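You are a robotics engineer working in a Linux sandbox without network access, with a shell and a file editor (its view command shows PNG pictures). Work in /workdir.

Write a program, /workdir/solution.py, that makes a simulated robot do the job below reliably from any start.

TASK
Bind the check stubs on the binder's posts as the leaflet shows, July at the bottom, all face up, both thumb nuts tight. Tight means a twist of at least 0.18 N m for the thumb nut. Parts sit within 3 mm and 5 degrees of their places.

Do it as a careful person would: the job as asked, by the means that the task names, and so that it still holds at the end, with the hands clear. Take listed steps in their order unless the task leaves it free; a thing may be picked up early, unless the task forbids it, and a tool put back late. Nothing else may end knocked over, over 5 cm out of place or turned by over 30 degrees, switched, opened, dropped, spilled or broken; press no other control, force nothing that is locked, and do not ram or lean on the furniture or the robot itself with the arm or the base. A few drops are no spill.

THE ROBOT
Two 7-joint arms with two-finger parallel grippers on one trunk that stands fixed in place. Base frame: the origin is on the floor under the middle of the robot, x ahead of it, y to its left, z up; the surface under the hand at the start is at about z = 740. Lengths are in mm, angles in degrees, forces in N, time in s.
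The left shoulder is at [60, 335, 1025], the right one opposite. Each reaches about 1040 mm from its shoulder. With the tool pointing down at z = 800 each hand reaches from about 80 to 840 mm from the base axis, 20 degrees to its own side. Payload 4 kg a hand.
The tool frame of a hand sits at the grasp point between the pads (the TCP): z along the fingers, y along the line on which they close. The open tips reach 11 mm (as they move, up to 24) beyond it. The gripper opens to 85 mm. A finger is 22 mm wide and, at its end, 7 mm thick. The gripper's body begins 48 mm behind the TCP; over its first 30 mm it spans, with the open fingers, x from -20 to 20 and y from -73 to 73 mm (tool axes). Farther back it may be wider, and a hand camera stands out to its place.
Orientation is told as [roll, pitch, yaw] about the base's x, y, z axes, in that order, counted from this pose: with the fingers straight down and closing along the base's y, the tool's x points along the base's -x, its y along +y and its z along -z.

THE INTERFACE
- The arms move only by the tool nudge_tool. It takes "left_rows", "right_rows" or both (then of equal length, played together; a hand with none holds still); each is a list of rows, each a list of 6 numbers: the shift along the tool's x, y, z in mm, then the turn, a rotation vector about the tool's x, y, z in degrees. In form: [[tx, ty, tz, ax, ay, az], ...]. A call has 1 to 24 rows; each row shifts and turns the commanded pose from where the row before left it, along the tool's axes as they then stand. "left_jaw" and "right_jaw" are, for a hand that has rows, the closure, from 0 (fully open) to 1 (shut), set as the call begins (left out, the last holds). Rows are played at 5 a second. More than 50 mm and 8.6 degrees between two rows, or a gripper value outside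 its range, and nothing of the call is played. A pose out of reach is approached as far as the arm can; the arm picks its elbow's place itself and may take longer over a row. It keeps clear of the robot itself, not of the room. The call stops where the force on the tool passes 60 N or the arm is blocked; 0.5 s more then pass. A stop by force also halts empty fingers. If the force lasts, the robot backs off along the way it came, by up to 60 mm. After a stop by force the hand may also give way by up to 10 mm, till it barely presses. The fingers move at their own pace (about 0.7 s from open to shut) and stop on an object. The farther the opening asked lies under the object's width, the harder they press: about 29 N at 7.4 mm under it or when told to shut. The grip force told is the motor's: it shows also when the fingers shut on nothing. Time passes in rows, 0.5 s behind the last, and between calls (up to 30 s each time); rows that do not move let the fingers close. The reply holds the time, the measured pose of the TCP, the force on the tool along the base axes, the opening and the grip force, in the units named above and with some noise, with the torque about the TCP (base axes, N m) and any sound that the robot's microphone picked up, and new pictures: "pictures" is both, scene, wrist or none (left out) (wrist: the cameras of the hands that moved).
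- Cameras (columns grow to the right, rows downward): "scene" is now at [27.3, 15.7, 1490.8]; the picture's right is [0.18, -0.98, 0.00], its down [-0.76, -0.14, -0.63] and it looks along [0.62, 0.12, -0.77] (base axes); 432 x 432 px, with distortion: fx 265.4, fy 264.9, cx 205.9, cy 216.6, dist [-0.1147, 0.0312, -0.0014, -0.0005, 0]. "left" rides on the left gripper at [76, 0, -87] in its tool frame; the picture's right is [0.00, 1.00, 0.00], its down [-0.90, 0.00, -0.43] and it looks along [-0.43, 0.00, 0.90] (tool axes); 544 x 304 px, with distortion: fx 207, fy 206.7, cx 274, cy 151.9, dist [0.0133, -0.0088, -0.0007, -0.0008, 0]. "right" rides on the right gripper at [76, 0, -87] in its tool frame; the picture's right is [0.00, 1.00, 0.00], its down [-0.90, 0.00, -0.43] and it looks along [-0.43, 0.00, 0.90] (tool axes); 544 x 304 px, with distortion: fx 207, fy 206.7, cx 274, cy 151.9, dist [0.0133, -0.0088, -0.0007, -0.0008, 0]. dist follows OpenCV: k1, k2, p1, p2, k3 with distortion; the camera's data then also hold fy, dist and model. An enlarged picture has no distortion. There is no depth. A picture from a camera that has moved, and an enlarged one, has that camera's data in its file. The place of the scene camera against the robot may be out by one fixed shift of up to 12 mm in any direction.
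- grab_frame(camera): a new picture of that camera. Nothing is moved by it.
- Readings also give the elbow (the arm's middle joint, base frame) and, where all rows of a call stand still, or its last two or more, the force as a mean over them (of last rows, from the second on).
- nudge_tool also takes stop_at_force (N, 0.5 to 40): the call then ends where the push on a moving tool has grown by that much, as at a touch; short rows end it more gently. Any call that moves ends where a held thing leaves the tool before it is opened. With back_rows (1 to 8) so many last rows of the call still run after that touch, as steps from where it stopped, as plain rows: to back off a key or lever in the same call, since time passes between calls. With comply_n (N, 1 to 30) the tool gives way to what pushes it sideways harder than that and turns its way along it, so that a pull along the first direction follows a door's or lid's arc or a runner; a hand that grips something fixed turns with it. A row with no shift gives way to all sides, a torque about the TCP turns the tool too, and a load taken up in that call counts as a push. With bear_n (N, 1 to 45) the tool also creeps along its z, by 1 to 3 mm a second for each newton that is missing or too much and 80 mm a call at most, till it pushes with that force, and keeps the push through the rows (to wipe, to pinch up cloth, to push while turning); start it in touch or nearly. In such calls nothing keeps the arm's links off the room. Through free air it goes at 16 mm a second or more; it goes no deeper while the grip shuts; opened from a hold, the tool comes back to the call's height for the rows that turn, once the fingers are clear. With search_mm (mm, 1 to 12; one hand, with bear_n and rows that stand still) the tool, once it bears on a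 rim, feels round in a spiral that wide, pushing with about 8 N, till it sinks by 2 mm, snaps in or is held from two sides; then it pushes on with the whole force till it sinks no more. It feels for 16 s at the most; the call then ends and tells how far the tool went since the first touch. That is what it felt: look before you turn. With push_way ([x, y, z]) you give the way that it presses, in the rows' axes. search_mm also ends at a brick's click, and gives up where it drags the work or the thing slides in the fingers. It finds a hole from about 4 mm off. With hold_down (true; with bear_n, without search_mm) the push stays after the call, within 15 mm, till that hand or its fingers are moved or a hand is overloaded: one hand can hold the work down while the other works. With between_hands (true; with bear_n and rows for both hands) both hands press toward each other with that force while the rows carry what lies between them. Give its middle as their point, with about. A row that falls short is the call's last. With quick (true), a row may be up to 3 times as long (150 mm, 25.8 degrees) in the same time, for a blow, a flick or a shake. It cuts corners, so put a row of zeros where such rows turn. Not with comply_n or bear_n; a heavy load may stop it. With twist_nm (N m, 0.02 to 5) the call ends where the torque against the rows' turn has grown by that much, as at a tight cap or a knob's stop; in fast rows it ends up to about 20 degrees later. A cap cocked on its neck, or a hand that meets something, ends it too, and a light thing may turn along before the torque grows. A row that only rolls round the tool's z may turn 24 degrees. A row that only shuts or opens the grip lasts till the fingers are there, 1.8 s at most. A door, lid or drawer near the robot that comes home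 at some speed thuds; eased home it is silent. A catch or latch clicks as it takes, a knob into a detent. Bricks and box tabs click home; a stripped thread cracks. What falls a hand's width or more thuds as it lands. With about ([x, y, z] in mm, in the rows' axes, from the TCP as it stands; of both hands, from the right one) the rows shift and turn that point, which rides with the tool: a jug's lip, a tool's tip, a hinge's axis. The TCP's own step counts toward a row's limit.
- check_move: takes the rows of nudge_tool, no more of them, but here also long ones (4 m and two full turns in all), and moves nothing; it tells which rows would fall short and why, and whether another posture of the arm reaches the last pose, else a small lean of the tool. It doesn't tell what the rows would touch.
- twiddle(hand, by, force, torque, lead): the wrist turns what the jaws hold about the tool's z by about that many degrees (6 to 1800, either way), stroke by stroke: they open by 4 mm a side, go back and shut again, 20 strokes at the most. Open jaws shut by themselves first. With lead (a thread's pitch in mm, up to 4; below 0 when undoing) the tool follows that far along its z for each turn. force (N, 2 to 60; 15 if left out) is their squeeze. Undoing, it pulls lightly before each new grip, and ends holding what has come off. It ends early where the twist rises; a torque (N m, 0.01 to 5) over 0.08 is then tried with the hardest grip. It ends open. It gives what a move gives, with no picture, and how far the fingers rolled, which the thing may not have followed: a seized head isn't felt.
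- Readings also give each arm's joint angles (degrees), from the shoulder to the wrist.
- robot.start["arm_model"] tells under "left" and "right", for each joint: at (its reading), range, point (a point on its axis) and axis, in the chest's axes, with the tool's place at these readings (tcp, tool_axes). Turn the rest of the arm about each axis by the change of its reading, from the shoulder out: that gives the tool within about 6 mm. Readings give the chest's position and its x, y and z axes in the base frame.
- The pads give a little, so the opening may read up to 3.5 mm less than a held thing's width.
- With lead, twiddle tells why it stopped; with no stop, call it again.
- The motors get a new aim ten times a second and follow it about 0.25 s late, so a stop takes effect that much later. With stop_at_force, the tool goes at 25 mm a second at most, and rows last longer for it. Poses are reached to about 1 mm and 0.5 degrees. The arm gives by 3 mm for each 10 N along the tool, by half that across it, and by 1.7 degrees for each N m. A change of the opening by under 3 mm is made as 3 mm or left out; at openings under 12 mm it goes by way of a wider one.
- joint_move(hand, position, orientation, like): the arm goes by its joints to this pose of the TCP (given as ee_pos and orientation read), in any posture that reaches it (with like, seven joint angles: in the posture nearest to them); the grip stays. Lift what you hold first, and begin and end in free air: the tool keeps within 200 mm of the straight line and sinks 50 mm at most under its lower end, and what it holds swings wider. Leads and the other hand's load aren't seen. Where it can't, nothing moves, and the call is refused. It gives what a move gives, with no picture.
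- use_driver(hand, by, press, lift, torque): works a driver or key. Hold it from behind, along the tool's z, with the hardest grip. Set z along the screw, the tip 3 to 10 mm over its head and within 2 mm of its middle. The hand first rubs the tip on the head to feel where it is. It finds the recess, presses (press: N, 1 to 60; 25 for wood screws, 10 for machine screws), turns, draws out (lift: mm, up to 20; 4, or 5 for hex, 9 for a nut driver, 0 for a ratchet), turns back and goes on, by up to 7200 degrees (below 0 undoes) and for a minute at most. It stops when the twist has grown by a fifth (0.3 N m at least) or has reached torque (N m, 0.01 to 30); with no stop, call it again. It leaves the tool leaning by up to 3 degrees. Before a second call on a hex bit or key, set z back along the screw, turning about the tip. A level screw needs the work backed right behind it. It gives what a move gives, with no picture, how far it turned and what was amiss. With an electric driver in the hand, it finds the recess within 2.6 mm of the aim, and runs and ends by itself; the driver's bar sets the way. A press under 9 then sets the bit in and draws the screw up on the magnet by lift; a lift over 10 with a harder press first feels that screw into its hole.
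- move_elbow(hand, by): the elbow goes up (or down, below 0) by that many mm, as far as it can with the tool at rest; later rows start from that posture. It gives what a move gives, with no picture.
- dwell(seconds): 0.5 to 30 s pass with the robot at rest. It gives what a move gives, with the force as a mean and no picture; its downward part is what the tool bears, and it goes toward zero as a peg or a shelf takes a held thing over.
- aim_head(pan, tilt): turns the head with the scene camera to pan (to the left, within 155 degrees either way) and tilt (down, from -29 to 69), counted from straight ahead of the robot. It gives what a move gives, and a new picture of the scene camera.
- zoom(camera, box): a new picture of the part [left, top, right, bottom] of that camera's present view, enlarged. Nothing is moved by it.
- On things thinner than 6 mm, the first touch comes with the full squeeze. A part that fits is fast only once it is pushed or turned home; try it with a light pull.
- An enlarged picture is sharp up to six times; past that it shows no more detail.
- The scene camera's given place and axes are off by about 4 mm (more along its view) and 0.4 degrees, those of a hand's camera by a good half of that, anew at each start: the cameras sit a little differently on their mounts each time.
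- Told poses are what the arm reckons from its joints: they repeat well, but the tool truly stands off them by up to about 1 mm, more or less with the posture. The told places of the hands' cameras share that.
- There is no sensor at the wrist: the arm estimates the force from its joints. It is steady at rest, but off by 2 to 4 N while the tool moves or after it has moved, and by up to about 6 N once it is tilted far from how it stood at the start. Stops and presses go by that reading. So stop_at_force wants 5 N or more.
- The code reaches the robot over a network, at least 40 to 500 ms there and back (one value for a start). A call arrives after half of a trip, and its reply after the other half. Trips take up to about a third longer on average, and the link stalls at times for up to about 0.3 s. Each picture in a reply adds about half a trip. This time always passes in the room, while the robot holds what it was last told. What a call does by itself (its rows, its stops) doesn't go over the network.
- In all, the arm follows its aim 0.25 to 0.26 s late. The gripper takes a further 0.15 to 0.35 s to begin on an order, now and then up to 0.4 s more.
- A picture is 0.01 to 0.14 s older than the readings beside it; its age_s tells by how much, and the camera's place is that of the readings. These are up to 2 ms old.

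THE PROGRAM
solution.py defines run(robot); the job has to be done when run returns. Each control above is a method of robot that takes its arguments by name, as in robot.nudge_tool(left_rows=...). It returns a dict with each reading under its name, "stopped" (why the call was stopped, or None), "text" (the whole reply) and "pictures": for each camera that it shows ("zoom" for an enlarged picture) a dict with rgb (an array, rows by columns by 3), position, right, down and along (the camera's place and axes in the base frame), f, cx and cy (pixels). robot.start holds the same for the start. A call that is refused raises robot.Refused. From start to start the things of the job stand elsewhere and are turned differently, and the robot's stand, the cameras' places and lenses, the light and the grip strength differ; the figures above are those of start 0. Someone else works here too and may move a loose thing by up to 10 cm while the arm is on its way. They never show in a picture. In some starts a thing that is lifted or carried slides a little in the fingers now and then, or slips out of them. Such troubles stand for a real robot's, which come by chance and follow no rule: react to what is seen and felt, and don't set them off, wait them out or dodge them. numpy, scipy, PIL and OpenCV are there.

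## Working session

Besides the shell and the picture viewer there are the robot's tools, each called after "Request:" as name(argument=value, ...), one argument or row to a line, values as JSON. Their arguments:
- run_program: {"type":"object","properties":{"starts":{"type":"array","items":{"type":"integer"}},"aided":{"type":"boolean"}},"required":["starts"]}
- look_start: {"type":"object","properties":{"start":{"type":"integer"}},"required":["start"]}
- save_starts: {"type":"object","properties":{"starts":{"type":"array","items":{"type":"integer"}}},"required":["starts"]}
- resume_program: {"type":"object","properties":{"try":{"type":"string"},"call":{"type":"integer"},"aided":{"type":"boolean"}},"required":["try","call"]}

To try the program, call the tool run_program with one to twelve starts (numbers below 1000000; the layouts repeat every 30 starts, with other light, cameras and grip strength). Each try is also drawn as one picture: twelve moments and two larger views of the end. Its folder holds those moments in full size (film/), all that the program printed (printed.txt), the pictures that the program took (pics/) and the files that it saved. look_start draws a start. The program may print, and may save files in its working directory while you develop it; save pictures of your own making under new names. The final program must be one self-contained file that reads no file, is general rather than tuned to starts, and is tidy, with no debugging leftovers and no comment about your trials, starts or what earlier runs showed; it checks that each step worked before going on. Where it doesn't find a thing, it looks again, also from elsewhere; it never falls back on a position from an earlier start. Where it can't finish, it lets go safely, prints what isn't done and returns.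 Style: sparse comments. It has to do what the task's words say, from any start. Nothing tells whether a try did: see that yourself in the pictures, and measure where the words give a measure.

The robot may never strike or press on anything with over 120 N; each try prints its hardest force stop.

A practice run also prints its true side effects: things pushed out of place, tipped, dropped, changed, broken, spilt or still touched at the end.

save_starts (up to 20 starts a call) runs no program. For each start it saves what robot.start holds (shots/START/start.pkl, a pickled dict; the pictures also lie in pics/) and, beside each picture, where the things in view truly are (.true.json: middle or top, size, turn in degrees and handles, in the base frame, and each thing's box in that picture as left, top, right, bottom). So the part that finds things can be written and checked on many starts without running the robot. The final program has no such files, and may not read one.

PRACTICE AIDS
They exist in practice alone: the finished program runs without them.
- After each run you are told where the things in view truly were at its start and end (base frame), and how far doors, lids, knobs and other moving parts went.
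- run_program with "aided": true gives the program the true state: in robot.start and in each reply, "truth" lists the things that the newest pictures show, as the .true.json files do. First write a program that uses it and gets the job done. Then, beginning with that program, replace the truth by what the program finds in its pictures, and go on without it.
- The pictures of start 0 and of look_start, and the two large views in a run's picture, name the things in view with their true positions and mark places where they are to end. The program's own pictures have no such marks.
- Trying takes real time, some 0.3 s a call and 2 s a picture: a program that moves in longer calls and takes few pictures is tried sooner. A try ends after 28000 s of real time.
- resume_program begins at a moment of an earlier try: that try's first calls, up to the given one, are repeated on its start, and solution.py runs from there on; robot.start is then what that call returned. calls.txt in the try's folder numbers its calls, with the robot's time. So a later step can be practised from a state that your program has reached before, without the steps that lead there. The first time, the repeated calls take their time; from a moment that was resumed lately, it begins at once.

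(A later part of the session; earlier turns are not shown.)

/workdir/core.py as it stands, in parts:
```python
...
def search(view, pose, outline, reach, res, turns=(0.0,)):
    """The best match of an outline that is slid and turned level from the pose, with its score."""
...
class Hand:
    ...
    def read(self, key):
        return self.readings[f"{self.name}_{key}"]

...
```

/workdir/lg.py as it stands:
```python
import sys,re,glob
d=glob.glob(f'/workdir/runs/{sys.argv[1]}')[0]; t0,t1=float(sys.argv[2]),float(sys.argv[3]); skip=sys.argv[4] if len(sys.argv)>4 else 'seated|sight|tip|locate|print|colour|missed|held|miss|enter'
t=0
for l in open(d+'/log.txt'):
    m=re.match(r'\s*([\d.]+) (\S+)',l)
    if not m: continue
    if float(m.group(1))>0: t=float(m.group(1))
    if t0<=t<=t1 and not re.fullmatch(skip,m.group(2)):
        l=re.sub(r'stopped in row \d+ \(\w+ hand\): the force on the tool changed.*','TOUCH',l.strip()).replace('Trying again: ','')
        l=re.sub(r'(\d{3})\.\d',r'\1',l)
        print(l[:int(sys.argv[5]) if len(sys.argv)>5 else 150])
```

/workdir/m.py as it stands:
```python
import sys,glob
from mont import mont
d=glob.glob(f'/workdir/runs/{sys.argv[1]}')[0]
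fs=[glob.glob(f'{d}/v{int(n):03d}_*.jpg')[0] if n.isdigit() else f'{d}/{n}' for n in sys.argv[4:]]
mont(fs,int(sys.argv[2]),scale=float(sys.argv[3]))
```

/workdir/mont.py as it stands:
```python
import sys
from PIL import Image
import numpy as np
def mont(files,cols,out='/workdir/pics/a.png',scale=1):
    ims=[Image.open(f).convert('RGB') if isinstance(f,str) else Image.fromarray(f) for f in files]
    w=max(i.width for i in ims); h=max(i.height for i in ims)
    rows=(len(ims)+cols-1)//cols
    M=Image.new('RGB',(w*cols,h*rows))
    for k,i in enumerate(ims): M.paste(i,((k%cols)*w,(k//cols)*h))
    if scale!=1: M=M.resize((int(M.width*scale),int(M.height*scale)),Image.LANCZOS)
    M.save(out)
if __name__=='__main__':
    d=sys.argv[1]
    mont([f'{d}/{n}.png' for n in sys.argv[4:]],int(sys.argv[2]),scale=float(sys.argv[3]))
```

View /workdir/pics/a.png

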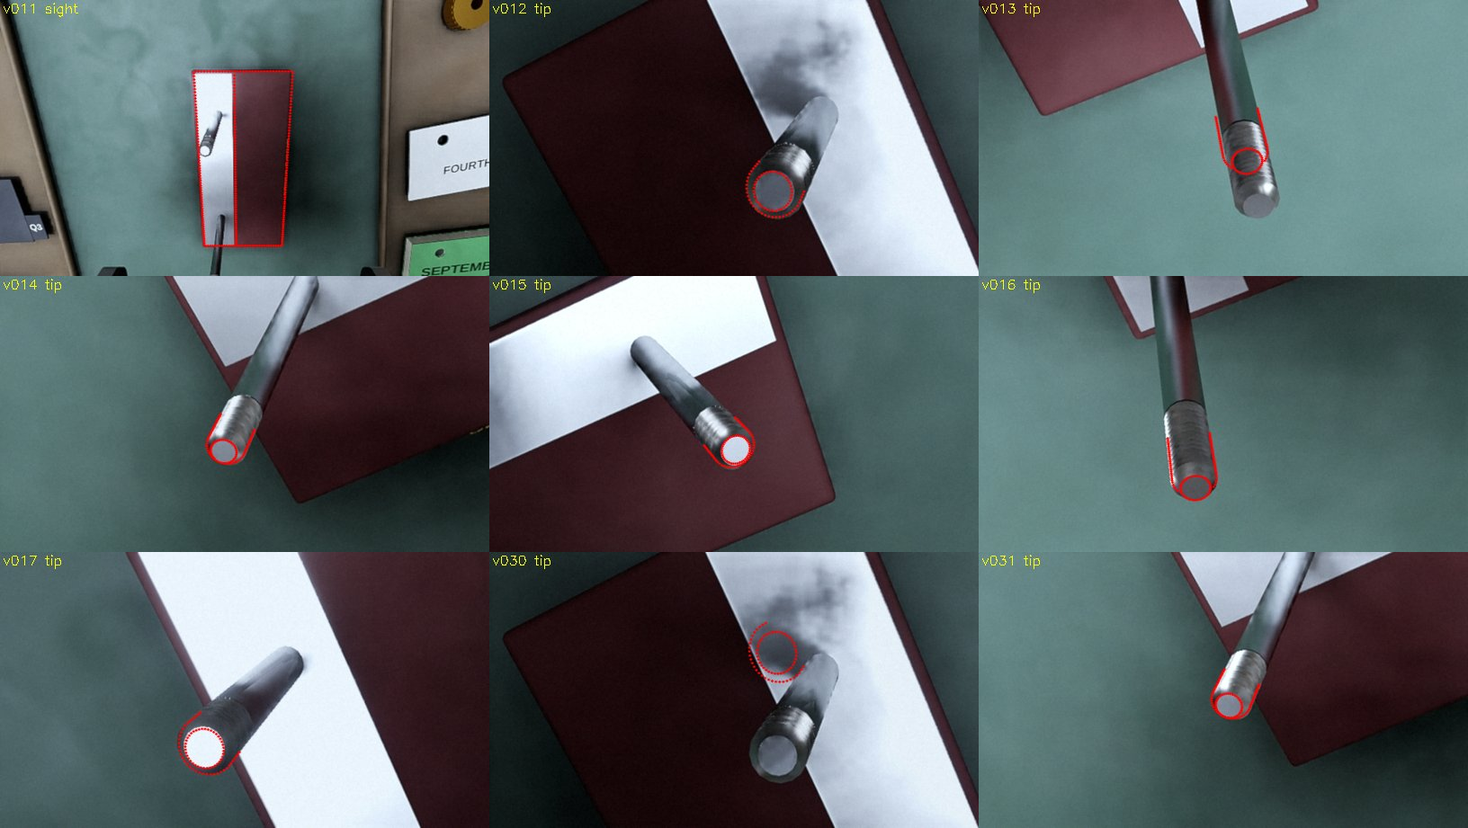

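```bash
cd /workdir && grep -n "PRINT" runs/031_start11/log.txt | head -12 | cut -c1-120; python lg.py 031_start11 50 130 'locate|print|colour|missed|tip' | head -40
```

```text
47: 106.3 PRINT Trying again: the July stubs is not in place 
110: 242.0 PRINT Trying again: stopped in row 8 (left hand): the held thing left the tool; the commanded po 
123: 278.5 PRINT Trying again: the way to the October stubs is blocked 
135: 294.3 PRINT Trying again: the way to the October stubs is blocked 
147: 320.1 PRINT Trying again: there was no room to take the October stubs 
159: 337.0 PRINT Trying again: the way to the October stubs is blocked 
171: 352.8 PRINT Trying again: the way to the October stubs is blocked 
183: 378.9 PRINT Trying again: there was no room to take the October stubs 
256: 554.2 PRINT Trying again: no grip on the fourth quarter divider 
269: 583.8 PRINT Trying again: no grip on the fourth quarter divider 
281: 619.7 PRINT Trying again: there was no room to take the fourth quarter divider 
294: 649.7 PRINT Trying again: no grip on the fourth quarter divider 
53.2 calib [1.29 1.76 -4.37 0.13 -0.15 -0.04 564 56.8 -95.5] 8 0.22
53.2 survey [1 1 1 1 1 1 1 1 1] v020
53.2 scene [8.78 -6.53]
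58.1 far July stubs [565 -326 764 -93.4 0.47] v021
60.4 near [565 -326 764 -93.3 0.51] v022
65.8 down -1.19 [-0.60 0.80 1.70] -
69.2 shut 54.1 31.2 [0.50 0.40 4.60]
75.8 held [0.63 -0.53 -1.17 0.00 0.18 0.19] [0.80] v025
78.3 held [0.34 -0.16 0.13 0.00 0.37 -0.15] [0.78 0.78] v026
78.3 miss 0.75
80.9 held [0.03 0.03 0.07 -0.00 0.17 -0.03] [0.76 0.76] v027
80.9 enter 0.07 4.74 [0.06 0.08 -4.74 0.00 -0.00 0.18] [1.30 0.80 1.80]
86.2 low 0.96 [-0.50 0.80 1.50] 54.1 -
90.0 seated [0.32 0.32 0.78 0.00 0.00 0.09] 0.90 [158 82.4 101] 0.28 0.12 v028
101 press -1.12 [-0.60 0.50 6.20]
104 seated [0.11 0.02 0.91 0.00 0.00 0.07] 0.91 [158 82.4 101] 0.28 0.12 v031
106 PRINT the July stubs is not in place
106 TROUBLE   TRUE [550 59.0 753 -96.0 0]
116 seated [0.85 0.16 0.09 0.00 0.00 0.06] 0.97 [166 88.0 113] 0.23 0.14 v034
120 far August stubs [469 386 763 -89.2 0.41] v035
122 near [469 386 763 -89.2 0.37] v036
127 down -1.51 [-1.90 -0.20 0.20] -
```

```bash
cd /workdir && for s in 12 13 19; do grep -B5 "not in place" runs/031_start$s/log.txt | grep "seated\|press" | cut -c1-140; done; python - <<'EOF'
import glob,re,collections
R=collections.defaultdict(list)
for f in glob.glob('/workdir/runs/03[01]_*/log.txt')+glob.glob('/workdir/runs/029_*/log.txt'):
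    name=None
    for l in open(f):
        m=re.search(r' far (\w+)',l)
        if m: name=m.group(1)
        m=re.search(r'seated \[(.*?)\] (\S+) \[(.*?)\] (\S+) (\S+)',l)
        if m:
            off=[float(v) for v in m.group(1).split()]
            q=float(m.group(2)); a,b=float(m.group(4)),float(m.group(5))
            ok=q>0.6 and max(off[:2])<2.5 and off[2]<3.5
            if ok: R[name].append(round(a-b,2))
for k,v in R.items(): print(k,sorted(v)[-8:],len(v))
EOF
```

```text
 118.9 press 0.08 [2.90 -0.40 2.10] 
 122.3 seated [0.07 0.29 0.13 0.00 0.00 0.29] 0.97 [144.7 75.2 96.1] 0.25 0.10 v031
 176.4 press 54.8 [-0.30 -1.60 2.00] 
 180.3 seated [0.54 0.48 0.10 0.00 0.00 0.51] 0.49 [69.5 120.9 74.0] 0.24 0.97 v047
 136.3 press 76.2 [-0.20 -0.30 2.90] 
 140.3 seated [0.87 0.06 0.27 0.00 0.00 0.19] 0.35 [181.2 104.3 139.2] 0.12 0.20 v039
July [0.08, 0.08, 0.09, 0.09, 0.15, 0.16, 0.16, 0.16] 21
August [0.76, 0.77, 0.86, 0.88, 0.91, 0.92, 0.92, 0.92] 30
September [-0.69, -0.64, -0.62, 0.82, 0.84, 0.89, 0.89, 0.9] 21
third [0.34, 0.34, 0.35, 0.35, 0.35, 0.35, 0.36, 0.4] 37
October [0.97, 0.97, 0.98, 0.98, 0.98, 1.08, 1.19, 1.21] 25
November [1.7, 1.7, 1.71, 1.71, 1.72, 1.73, 1.73, 1.74] 33
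December [-0.64, -0.63, -0.63, -0.57, -0.57, -0.55, -0.55, 0.53] 16
fourth [0.57, 0.57, 0.57, 0.58, 0.58, 0.58, 0.6, 0.84] 37
cover [0.41, 0.41, 0.43, 0.43, 0.43, 0.43, 0.44, 0.46] 27
washer [-0.16, -0.12, -0.11, 0.43, 0.44, 0.51, 0.52, 0.52] 29
thumb [-1.05, -1.03, -1.03, -1.01, -1.01, -0.94, -0.92, 0.8] 25
as [-0.96] 1
```

```bash
cd /workdir && python lg.py 031_start11 236 400 'locate|print|colour|missed|tip|held|miss|enter|seated' | head -60; echo; python lg.py 031_start11 530 660 'locate|print|colour|missed|tip|held|miss|enter|seated' | head -40
```

```text
238 shut 54.1 31.4 [-1.30 0.60 2.40]
242 PRINT stopped in row 8 (left hand): the held thing left the tool; the commanded po
242 TROUBLE   TRUE [533 239 756 -92.0 13]
252 survey [0 0 0 0 2 1 1 2 1] v064
266 far October stubs [531 240 763 -93.0 12.4] v065
273 near [531 239 760 -92.4 11.6] v066
278 down 8.84 [2.20 1.40 0.00] TOUCH
278 PRINT the way to the October stubs is blocked
278 TROUBLE   TRUE [533 239 756 -92.0 13]
287 far October stubs [531 237 763 -92.1 11.8] v070
289 near [531 238 761 -92.5 12.9] v071
294 down 9.66 [0.10 -0.70 1.70] TOUCH
294 PRINT the way to the October stubs is blocked
294 TROUBLE   TRUE [533 239 756 -92.0 13]
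303 far October stubs [531 238 762 -92.0 11.3] v075
305 near [531 238 761 -92.5 12.9] v076
307 drag [531 238 761 -92.5 12.9] [0.00 15.0 0.00] 0.88 [531 242 786 163 0.00] True v077
320 PRINT there was no room to take the October stubs
320 TROUBLE   TRUE [531 254 757 -92.0 0]
330 far October stubs [529 253 762 -92.2 10.3] v081
332 near [528 253 761 -92.6 12.0] v082
337 down 12.5 [0.80 -0.80 -0.70] TOUCH
337 PRINT the way to the October stubs is blocked
337 TROUBLE   TRUE [531 254 756 -90.0 13]
345 far October stubs [529 253 762 -89.4 12.4] v086
348 near [528 254 761 -89.8 13.2] v087
352 down 12.3 [2.20 0.30 2.30] TOUCH
352 PRINT the way to the October stubs is blocked
352 TROUBLE   TRUE [531 254 756 -90.0 13]
361 far October stubs [529 253 762 -89.3 11.8] v091
364 near [528 253 761 -89.8 14.3] v092
366 drag [528 253 761 -89.8 14.3] [14.8 2.60 0.00] 1.03 [528 257 785 165 0.00] True v093
378 PRINT there was no room to take the October stubs
378 TROUBLE   TRUE [543 256 757 -90.0 0]
389 far October stubs [542 256 763 -89.8 0.86] v097
391 near [542 256 763 -89.8 0.60] v098
396 down -1.65 [-0.70 0.60 0.50] -
400 shut 54.1 30.9 [-1.30 -0.40 1.00]

530 down -1.14 [-0.40 1.00 1.70] -
533 shut 54.1 18.9 [0.00 -0.20 2.70]
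541 set down [574 -173 754 -93.4 0.00] [574 -171 770 -93.1 4.82] [1.10 -0.50 1.20]
543 far fourth quarter divider [574 -172 756 -93.1 1.58] v123
545 near [574 -172 755 -93.0 2.07] v124
550 down -1.52 [0.90 0.00 0.90] -
554 shut 49.9 0.10 [-0.50 0.80 1.70]
554 PRINT no grip on the fourth quarter divider
554 TROUBLE   TRUE [577 -179 755 -93.0 9]
573 far fourth quarter divider [575 -172 756 -93.0 1.02] v128
575 near [575 -172 756 -92.8 1.17] v129
580 down -1.51 [-0.50 0.10 3.50] -
583 shut 49.9 0.00 [-0.10 0.30 1.30]
583 PRINT no grip on the fourth quarter divider
583 TROUBLE   TRUE [578 -179 754 -93.0 8]
602 far fourth quarter divider [576 -172 756 -93.1 1.21] v133
604 near [576 -172 755 -93.0 1.30] v134
607 drag [576 -172 755 -93.0 0.00] [15.0 0.00 0.00] 0.23 [576 -169 779 -157 0.00] True v135
619 PRINT there was no room to take the fourth quarter divider
619 TROUBLE   TRUE [581 -179 753 -93.0 0]
638 far fourth quarter divider [580 -172 756 -93.3 0.94] v139
641 near [580 -172 755 -93.1 0.46] v140
646 down -1.36 [0.00 1.00 0.70] -
649 shut 50.6 0.10 [-0.80 -0.40 1.40]
649 PRINT no grip on the fourth quarter divider
649 TROUBLE   TRUE [584 -179 754 -94.0 6]
```

```bash
cd /workdir && python lg.py 031_start11 500 545 'print|colour|missed|tip' | head -40; python m.py 031_start11 3 0.9 121 122 123 124 129 140
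```

```text
500 held [-0.02 -0.47 -0.08 0.00 -0.27 0.00] [0.87] v119
500 enter 0.47 5.33 [-0.05 -0.38 -5.33 0.00 0.00 0.17] [0.30 1.00 1.40]
503 low 0.57 [-0.10 0.90 0.20] 54.1 -
507 seated [0.27 0.15 0.38 0.00 0.00 0.29] 0.96 [85.7 59.0 128] 0.20 0.86 v120
0.0 locate 1.68 [580 -175 756 -93.5 0.89] 1.00
517 far fourth quarter divider [580 -175 756 -93.5 0.89] v121
0.0 locate 1.58 [580 -173 755 -93.4 4.87] 1.00
525 near [580 -173 755 -93.4 4.87] v122
530 down -1.14 [-0.40 1.00 1.70] -
533 shut 54.1 18.9 [0.00 -0.20 2.70]
541 set down [574 -173 754 -93.4 0.00] [574 -171 770 -93.1 4.82] [1.10 -0.50 1.20]
0.0 locate 1.75 [574 -172 756 -93.1 1.58] 1.00
543 far fourth quarter divider [574 -172 756 -93.1 1.58] v123
0.0 locate 1.67 [574 -172 755 -93.0 2.07] 1.00
```

View /workdir/pics/a.png

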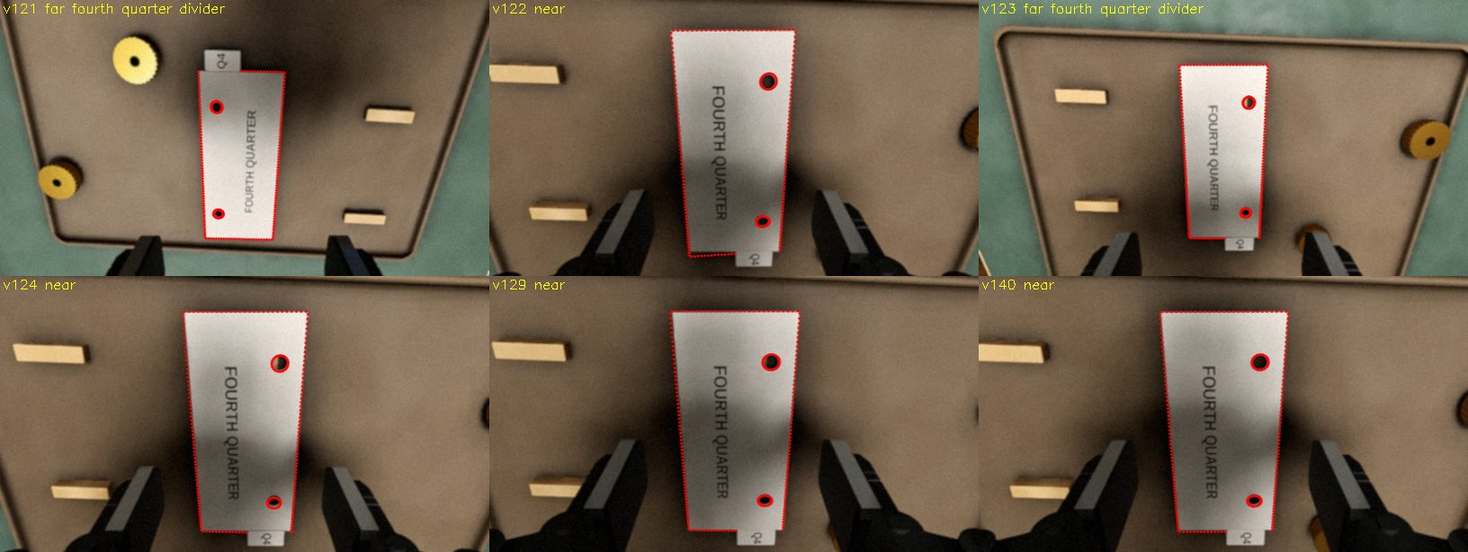

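```bash
cd /workdir && python lg.py 031_start15 380 520 'locate|print|colour|missed|tip|held|miss|enter|seated' | head -30; ls runs/031_start15 | grep near | tail -8; python m.py 031_start11 3 0.9 65 66 77 82 93 98
```

```text
381 PRINT stopped in row 11 (right hand): the held thing left the tool; the commanded
381 TROUBLE   TRUE [461 -308 750 -149 11]
393 survey [0 0 0 0 0 0 0 3 1] v085
408 far fourth quarter divider [465 -307 751 -149 10.3] v086
415 near [466 -306 748 -149 11.9] v087
419 down 14.0 [1.40 -0.40 2.30] TOUCH
419 PRINT the way to the fourth quarter divider is blocked
419 TROUBLE   TRUE [461 -308 750 -149 11]
428 far fourth quarter divider [467 -304 750 -149 9.14] v091
430 near [467 -304 751 -149 9.96] v092
435 down 9.87 [0.20 -1.40 2.40] TOUCH
435 PRINT the way to the fourth quarter divider is blocked
435 TROUBLE   TRUE [461 -308 750 -149 11]
443 far fourth quarter divider [467 -304 750 -149 8.95] v096
446 near [467 -304 751 -149 10.5] v097
449 drag [467 -304 751 -149 10.5] [13.0 7.50 0.00] 0.69 [465 -303 775 -170 12.0] True v098
460 PRINT there was no room to take the fourth quarter divider
460 TROUBLE   TRUE [461 -308 750 -149 10]
468 far fourth quarter divider [467 -304 750 -149 9.50] v102
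471 near [467 -304 751 -149 10.8] v103
475 down 9.95 [1.00 0.00 1.60] TOUCH
475 PRINT the way to the fourth quarter divider is blocked
475 TROUBLE   TRUE [461 -308 750 -149 10]
484 far fourth quarter divider [467 -304 750 -149 9.18] v107
486 near [467 -304 750 -149 9.73] v108
491 down 10.4 [1.80 -0.90 2.70] TOUCH
491 PRINT the way to the fourth quarter divider is blocked
491 TROUBLE   TRUE [461 -308 750 -149 10]
499 far fourth quarter divider [467 -304 750 -149 8.97] v112
502 near [467 -304 750 -149 10.1] v113
v113_near.jpg
v113_near.pkl
v119_near.jpg
v119_near.pkl
v124_near.jpg
v124_near.pkl
v129_near.jpg
v129_near.pkl
```

View /workdir/pics/a.png

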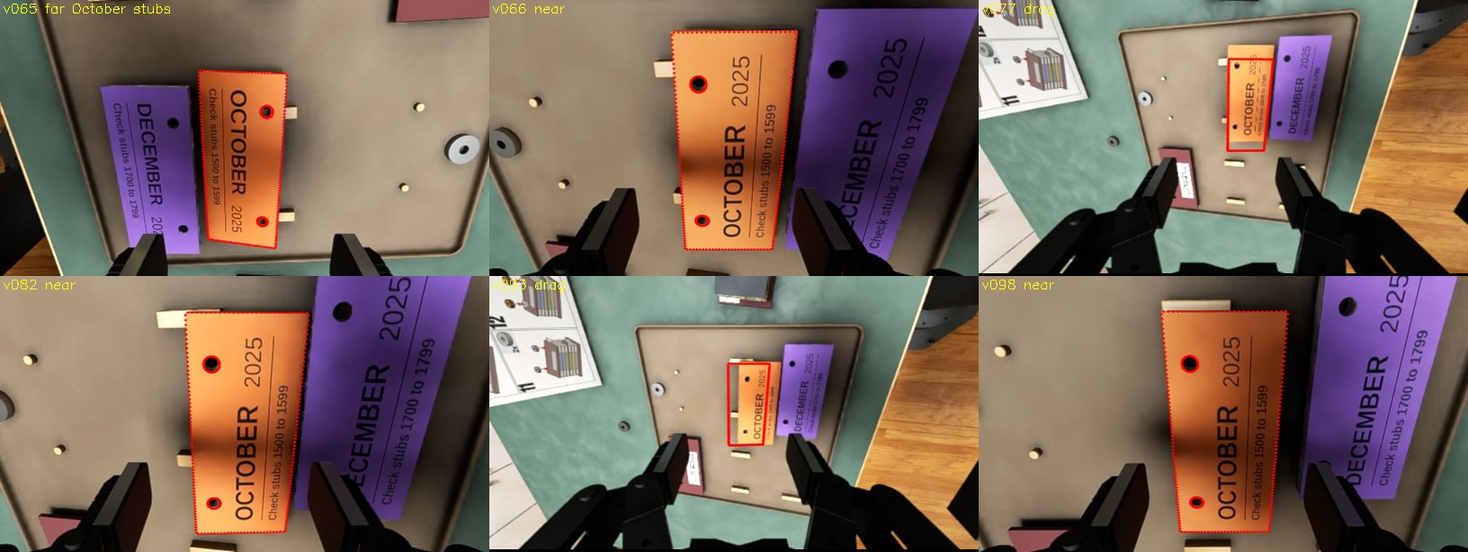

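```bash
cd /workdir && python m.py 031_start15 3 0.9 86 87 92 98 113 129;  python lg.py 031_start15 499 600 'locate|print|colour|missed|tip|held|miss|enter|seated' | grep "drag\|down"
```

```text
505 drag [467 -304 750 -149 10.1] [13.0 7.50 0.00] 0.72 [465 -303 774 -170 12.0] True v114
531 down 9.73 [1.10 -1.10 2.70] TOUCH
547 down 9.56 [0.10 -1.00 2.30] TOUCH
561 drag [467 -304 751 -149 10.0] [13.0 7.50 0.00] 0.96 [465 -303 774 -170 12.0] True v130
```

View /workdir/pics/a.png

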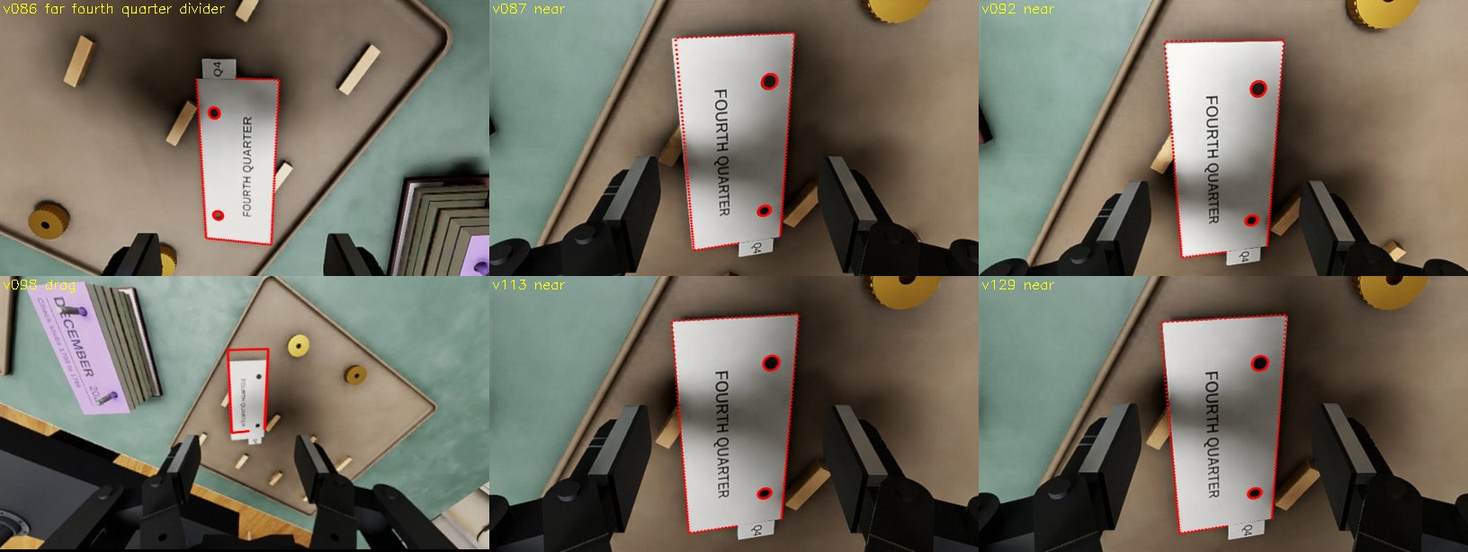

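```bash
cd /workdir && python lg.py 031_start13 150 200 'locate|print|colour|tip|held' | head -20;  python lg.py 031_start19 100 160 'locate|print|colour|tip|held' | head -20; python - <<'EOF'
import glob
from mont import mont
f=lambda s,n: glob.glob(f'/workdir/runs/031_start{s}/v{n:03d}_*.jpg')[0]
mont([f(13,44),f(13,47),f(13,50),f(19,36),f(19,39),f(19,42)],3,scale=0.9)
EOF
```

```text
150 down -1.14 [0.70 0.00 1.10] -
153 shut 54.0 36.0 [0.50 -0.80 0.40]
161 miss 0.11
163 enter 0.49 5.61 [0.03 0.42 -5.61 -0.00 0.00 0.05] [-0.40 1.70 -2.30]
165 low 54.1 [-0.90 -1.10 2.00] 54.0 TOUCH
169 seated [0.54 0.24 0.10 0.00 0.00 0.25] 0.50 [67.1 120 72.1] 0.24 0.98 v044
176 press 54.8 [-0.30 -1.60 2.00]
180 seated [0.54 0.48 0.10 0.00 0.00 0.51] 0.49 [69.5 120 74.0] 0.24 0.97 v047
182 PRINT the September stubs is not in place
182 TROUBLE   TRUE [449 -85.0 827 -78.0 10]
185 seated [0.67 0.32 0.09 0.00 0.00 0.58] 0.46 [67.6 121 72.5] 0.24 0.98 v050
190 survey [0 0 2 3 1 1 1 2 1] v053
104 down -1.44 [-1.00 -0.80 0.70] -
107 shut 54.0 24.5 [-0.50 -0.50 -1.90]
119 miss 0.38
121 enter 0.70 4.95 [0.21 0.49 -4.95 -0.00 -0.00 0.16] [-1.10 0.90 0.00]
123 low 76.6 [-2.40 -1.20 0.40] 54.0 TOUCH
128 seated [0.05 0.32 0.10 0.00 0.00 0.17] 0.20 [205 120 159] 0.13 0.24 v036
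136 press 76.2 [-0.20 -0.30 2.90]
140 seated [0.87 0.06 0.27 0.00 0.00 0.19] 0.35 [181 104 139] 0.12 0.20 v039
142 PRINT the July stubs is not in place
142 TROUBLE   TRUE [418 53.0 827 3.00 10]
154 seated [0.29 0.55 1.35 0.00 0.00 0.28] 0.25 [197 110 143] 0.19 0.21 v042
159 seated [0.23 0.29 0.57 0.00 0.00 0.49] 0.28 [180 99.5 130] 0.18 0.18 v045
```

View /workdir/pics/a.png

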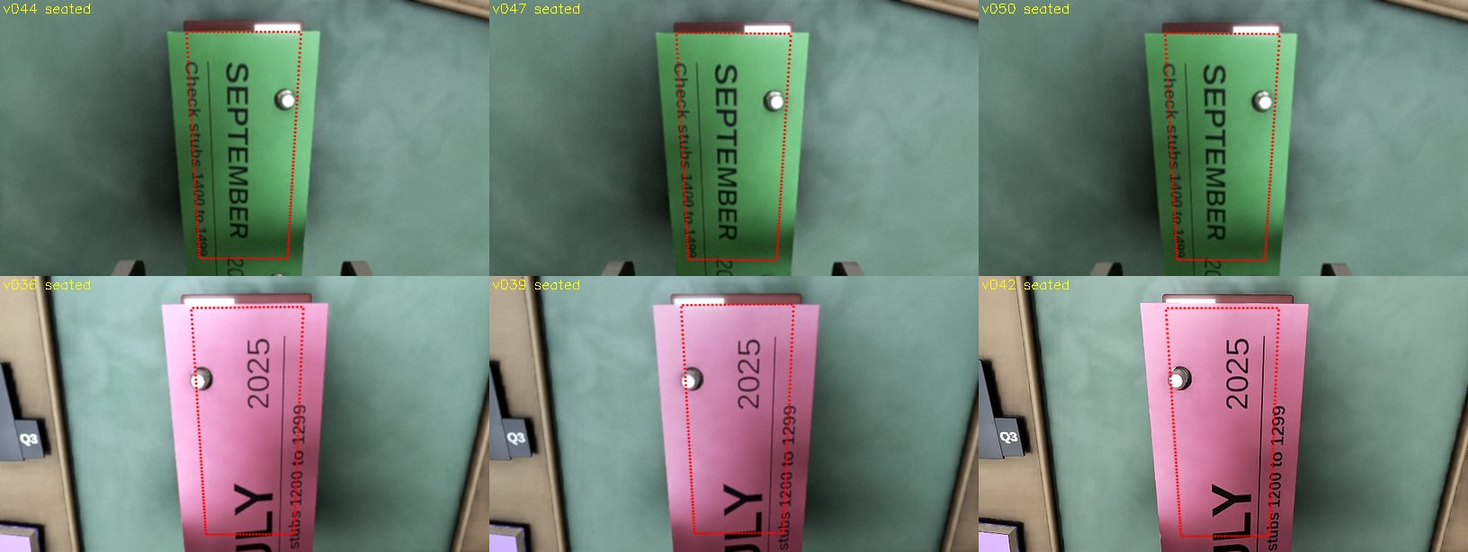

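```bash
cd /workdir && python - <<'EOF'
import glob,re,collections
n=0
for f in sorted(glob.glob('/workdir/runs/03[01]_*/log.txt')+glob.glob('/workdir/runs/02[89]_*/log.txt')):
    name=None;L=open(f).read().split('\n')
    for i,l in enumerate(L):
        m=re.search(r' far (\w+)',l)
        if m: name=m.group(1)
        if ' enter ' in l: e=re.search(r'\[.*?\]',l).group(0)
        m=re.search(r' low (\S+) (\[.*?\]) \S+ (.*)',l)
        if m and name!='thumb':
            n+=1
            if float(m.group(1))>7:
                nxt=[x for x in L[i+1:i+4] if 'seated' in x][:1]
                print(f[14:26],name,m.group(1),e,m.group(2),re.search(r'\] (\S+)',nxt[0]).group(1) if nxt else '')
print(n)
EOF
```

```text
029_start5/l July 75.6 [0.50 -0.54 -5.13 -0.00 0.00 0.09] [-1.50 0.70 0.70] 0.99
029_start5/l October 42.3 [0.22 -0.07 -4.79 -0.00 0.00 -0.02] [0.20 -0.60 -1.10] 0.91
029_start6/l cover 16.3 [-1.09 0.14 -4.68 0.00 -0.00 -0.01] [1.00 0.70 0.40] 0.98
029_start6/l washer 14.6 [0.24 0.20 -5.23 -0.00 0.00 -0.25] [1.90 -0.70 -0.40] 0.97
029_start7/l August 63.9 [0.24 0.31 -5.19 0.00 0.00 0.07] [-1.10 1.20 -0.50] 0.92
030_start4/l third 40.9 [0.55 -0.30 -6.01 0.00 -0.00 0.25] [2.60 -1.80 -1.20] 0.92
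030_start7/l July 75.6 [0.25 0.69 -4.93 -0.00 -0.00 0.03] [-1.20 -1.80 0.00] 0.96
030_start7/l October 40.3 [0.26 -0.12 -5.07 0.00 -0.00 -0.00] [0.00 0.20 0.20] 0.46
031_start10/ third 42.8 [-0.80 0.27 -4.92 0.00 -0.00 0.10] [-0.50 -0.30 0.70] 0.61
031_start12/ third 42.3 [-0.39 0.25 -4.83 0.00 -0.00 -0.08] [0.50 -0.60 -0.40] 0.80
031_start13/ September 54.1 [0.03 0.42 -5.61 -0.00 0.00 0.05] [-0.90 -1.10 2.00] 0.50
031_start15/ September 51.9 [-0.34 0.59 -4.90 0.00 -0.00 -0.08] [0.10 -1.70 -0.70] 0.95
031_start19/ July 76.6 [0.21 0.49 -4.95 -0.00 -0.00 0.16] [-2.40 -1.20 0.40] 0.20
031_start19/ July 75.0 [-0.02 -0.18 -4.49 0.00 0.00 -0.38] [-2.40 0.70 -3.40] 0.89
031_start19/ August 63.6 [0.54 -0.40 -4.09 0.00 0.00 -0.21] [-2.40 0.70 -2.40] 0.96
031_start19/ September 54.3 [0.14 0.06 -5.05 -0.00 -0.00 0.10] [-0.40 -0.10 0.90] 0.57
218
```

```bash
cd /workdir && grep -A6 " low 42.8" runs/031_start10/log.txt | cut -c1-150;  grep -A3 " low 42.3" runs/031_start12/log.txt | cut -c1-150; grep -A9 " low 54.3" runs/031_start19/log.txt | cut -c1-150; cat runs/03[01]_*/log.txt | grep -o "seated \[.*\] [01]\.[0-9]* \[" | awk '{print $8}' | sort | uniq -c | awk '{printf "%s:%s ", $2,$1}'
```

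```text
 205.0 low 42.8 [-0.50 -0.30 0.70] 54.0 stopped in row 5 (left hand): the force on the tool changed by as much as was asked; the c 
 209.1 seated [0.49 0.09 1.12 0.00 0.00 0.07] 0.61 [34.7 36.0 41.4] 0.21 0.72 v052
   0.0 locate 1.88 [513.8 343.5 763.0 -93.6 0.14] 1.00 
 212.6 far October stubs [513.8 343.5 763.0 -93.6 0.14] v053
 212.6 colour [198.7 108.5 60.7] 0.21 0.21 
   0.0 locate 1.84 [513.9 343.5 763.3 -93.6 0.11] 1.00 
 215.1 near [513.9 343.5 763.3 -93.6 0.11] v054
 255.6 low 42.3 [0.50 -0.60 -0.40] 54.0 stopped in row 5 (left hand): the force on the tool changed by as much as was asked; the c 
 259.6 seated [0.28 0.09 1.18 0.00 0.00 0.03] 0.80 [37.9 38.2 40.4] 0.28 0.71 v058
   0.0 locate 1.74 [458.5 397.6 763.4 -86.6 0.41] 1.00 
 264.1 far October stubs [458.5 397.6 763.4 -86.6 0.41] v059
 285.6 low 54.3 [-0.40 -0.10 0.90] 54.0 stopped in row 4 (right hand): the force on the tool changed by as much as was asked; the  
 294.7 seated [0.44 0.15 2.25 0.00 0.00 1.02] 0.57 [82.7 144.8 93.7] 0.16 0.98 v070
 296.9 tip [376.5 67.8 840.0 3.48 0.00] 0.92 v071
 296.9 tip [456.4 72.6 840.0 3.48 0.00] 0.87 v072
 305.5 press -0.32 [-0.40 1.00 3.30] 
 309.9 seated [0.88 0.91 0.53 0.00 0.00 0.21] 0.93 [77.8 137.4 88.3] 0.17 0.99 v073
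   0.0 locate 1.64 [420.0 243.9 753.2 -88.1 1.57] 1.00 
 321.8 far third quarter divider [420.0 243.9 753.2 -88.1 1.57] v074
 321.8 colour [62.2 64.8 70.3] 0.16 0.16 
   0.0 locate 1.60 [419.7 243.4 753.2 -87.8 0.34] 1.00 
0.20:1 0.21:2 0.22:1 0.24:2 0.25:4 0.26:1 0.27:1 0.28:2 0.29:3 0.31:1 0.33:4 0.34:8 0.35:3 0.36:5 0.38:4 0.39:3 0.40:3 0.41:5 0.42:2 0.43:3 0.44:2 0.45:3 0.46:3 0.47:1 0.48:3 0.49:1 0.50:2 0.51:1 0.52:1 0.53:1 0.55:1 0.56:2 0.57:2 0.58:2 0.59:2 0.60:3 0.61:2 0.62:3 0.63:3 0.64:2 0.65:4 0.66:4 0.67:4 0.68:7 0.69:2 0.70:2 0.71:2 0.72:1 0.73:2 0.74:2 0.75:1 0.77:3 0.79:2 0.80:5 0.82:1 0.83:1 0.84:3 0.85:2 0.87:5 0.88:2 0.89:7 0.90:4 0.91:6 0.92:5 0.93:6 0.94:4 0.95:7 0.96:10 0.97:22 0.98:22 0.99:33 1.00:25 
```

```bash
cd /workdir && python - <<'EOF'
import glob,re,collections
from mont import mont
R=collections.defaultdict(list)
for f in sorted(glob.glob('/workdir/runs/031_*/log.txt')):
    name=None
    for l in open(f):
        m=re.search(r' far (\w+)',l)
        if m: name=m.group(1)
        m=re.search(r'seated \[(.*?)\] (\S+) \[(.*?)\] (\S+) (\S+) v(\d+)',l)
        if m: R[name].append((float(m.group(2)),f[:-8],int(m.group(6))))
for k,v in R.items(): print(k,[x[0] for x in sorted(v)])
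f=lambda s,n: glob.glob(f'{s}/v{n:03d}_*.jpg')[0]
L=sorted(R['third'])[:3]+sorted(R['cover'])[:1]+sorted(R['washer'])[:1]+sorted(R['thumb'])[:1]
mont([f(s,n) for _,s,n in L],3,scale=0.9)
EOF
```

```text
July [0.2, 0.25, 0.28, 0.35, 0.89, 0.9, 0.91, 0.93, 0.93, 0.96, 0.96, 0.97, 0.97, 0.97, 0.97]
August [0.61, 0.65, 0.91, 0.92, 0.96, 0.98, 0.99]
September [0.46, 0.49, 0.5, 0.57, 0.9, 0.91, 0.92, 0.93, 0.95, 0.98, 0.98]
third [0.61, 0.8, 0.87, 0.89, 0.9, 0.91, 0.92]
October [0.6, 0.65, 0.68, 0.68, 0.69, 0.7, 0.71, 0.87, 0.98, 0.98, 0.98, 0.99, 0.99, 1.0]
November [0.93, 0.96, 0.96, 0.96, 0.97, 0.98, 0.98]
December [0.95, 0.96, 0.98, 0.99, 0.99, 0.99, 0.99]
fourth [0.77, 0.95, 0.97, 0.97, 0.97, 0.97, 0.97, 0.98, 0.98, 0.98, 0.98, 0.98, 0.98, 0.99, 0.99, 0.99, 0.99, 0.99, 0.99, 0.99, 0.99, 0.99, 1.0, 1.0, 1.0, 1.0]
cover [0.98, 0.99, 0.99, 1.0, 1.0]
washer [0.97, 1.0, 1.0, 1.0, 1.0, 1.0, 1.0, 1.0, 1.0, 1.0]
thumb [0.93, 0.95, 0.97, 0.97, 0.97, 0.98, 0.99, 0.99, 0.99, 1.0]
```

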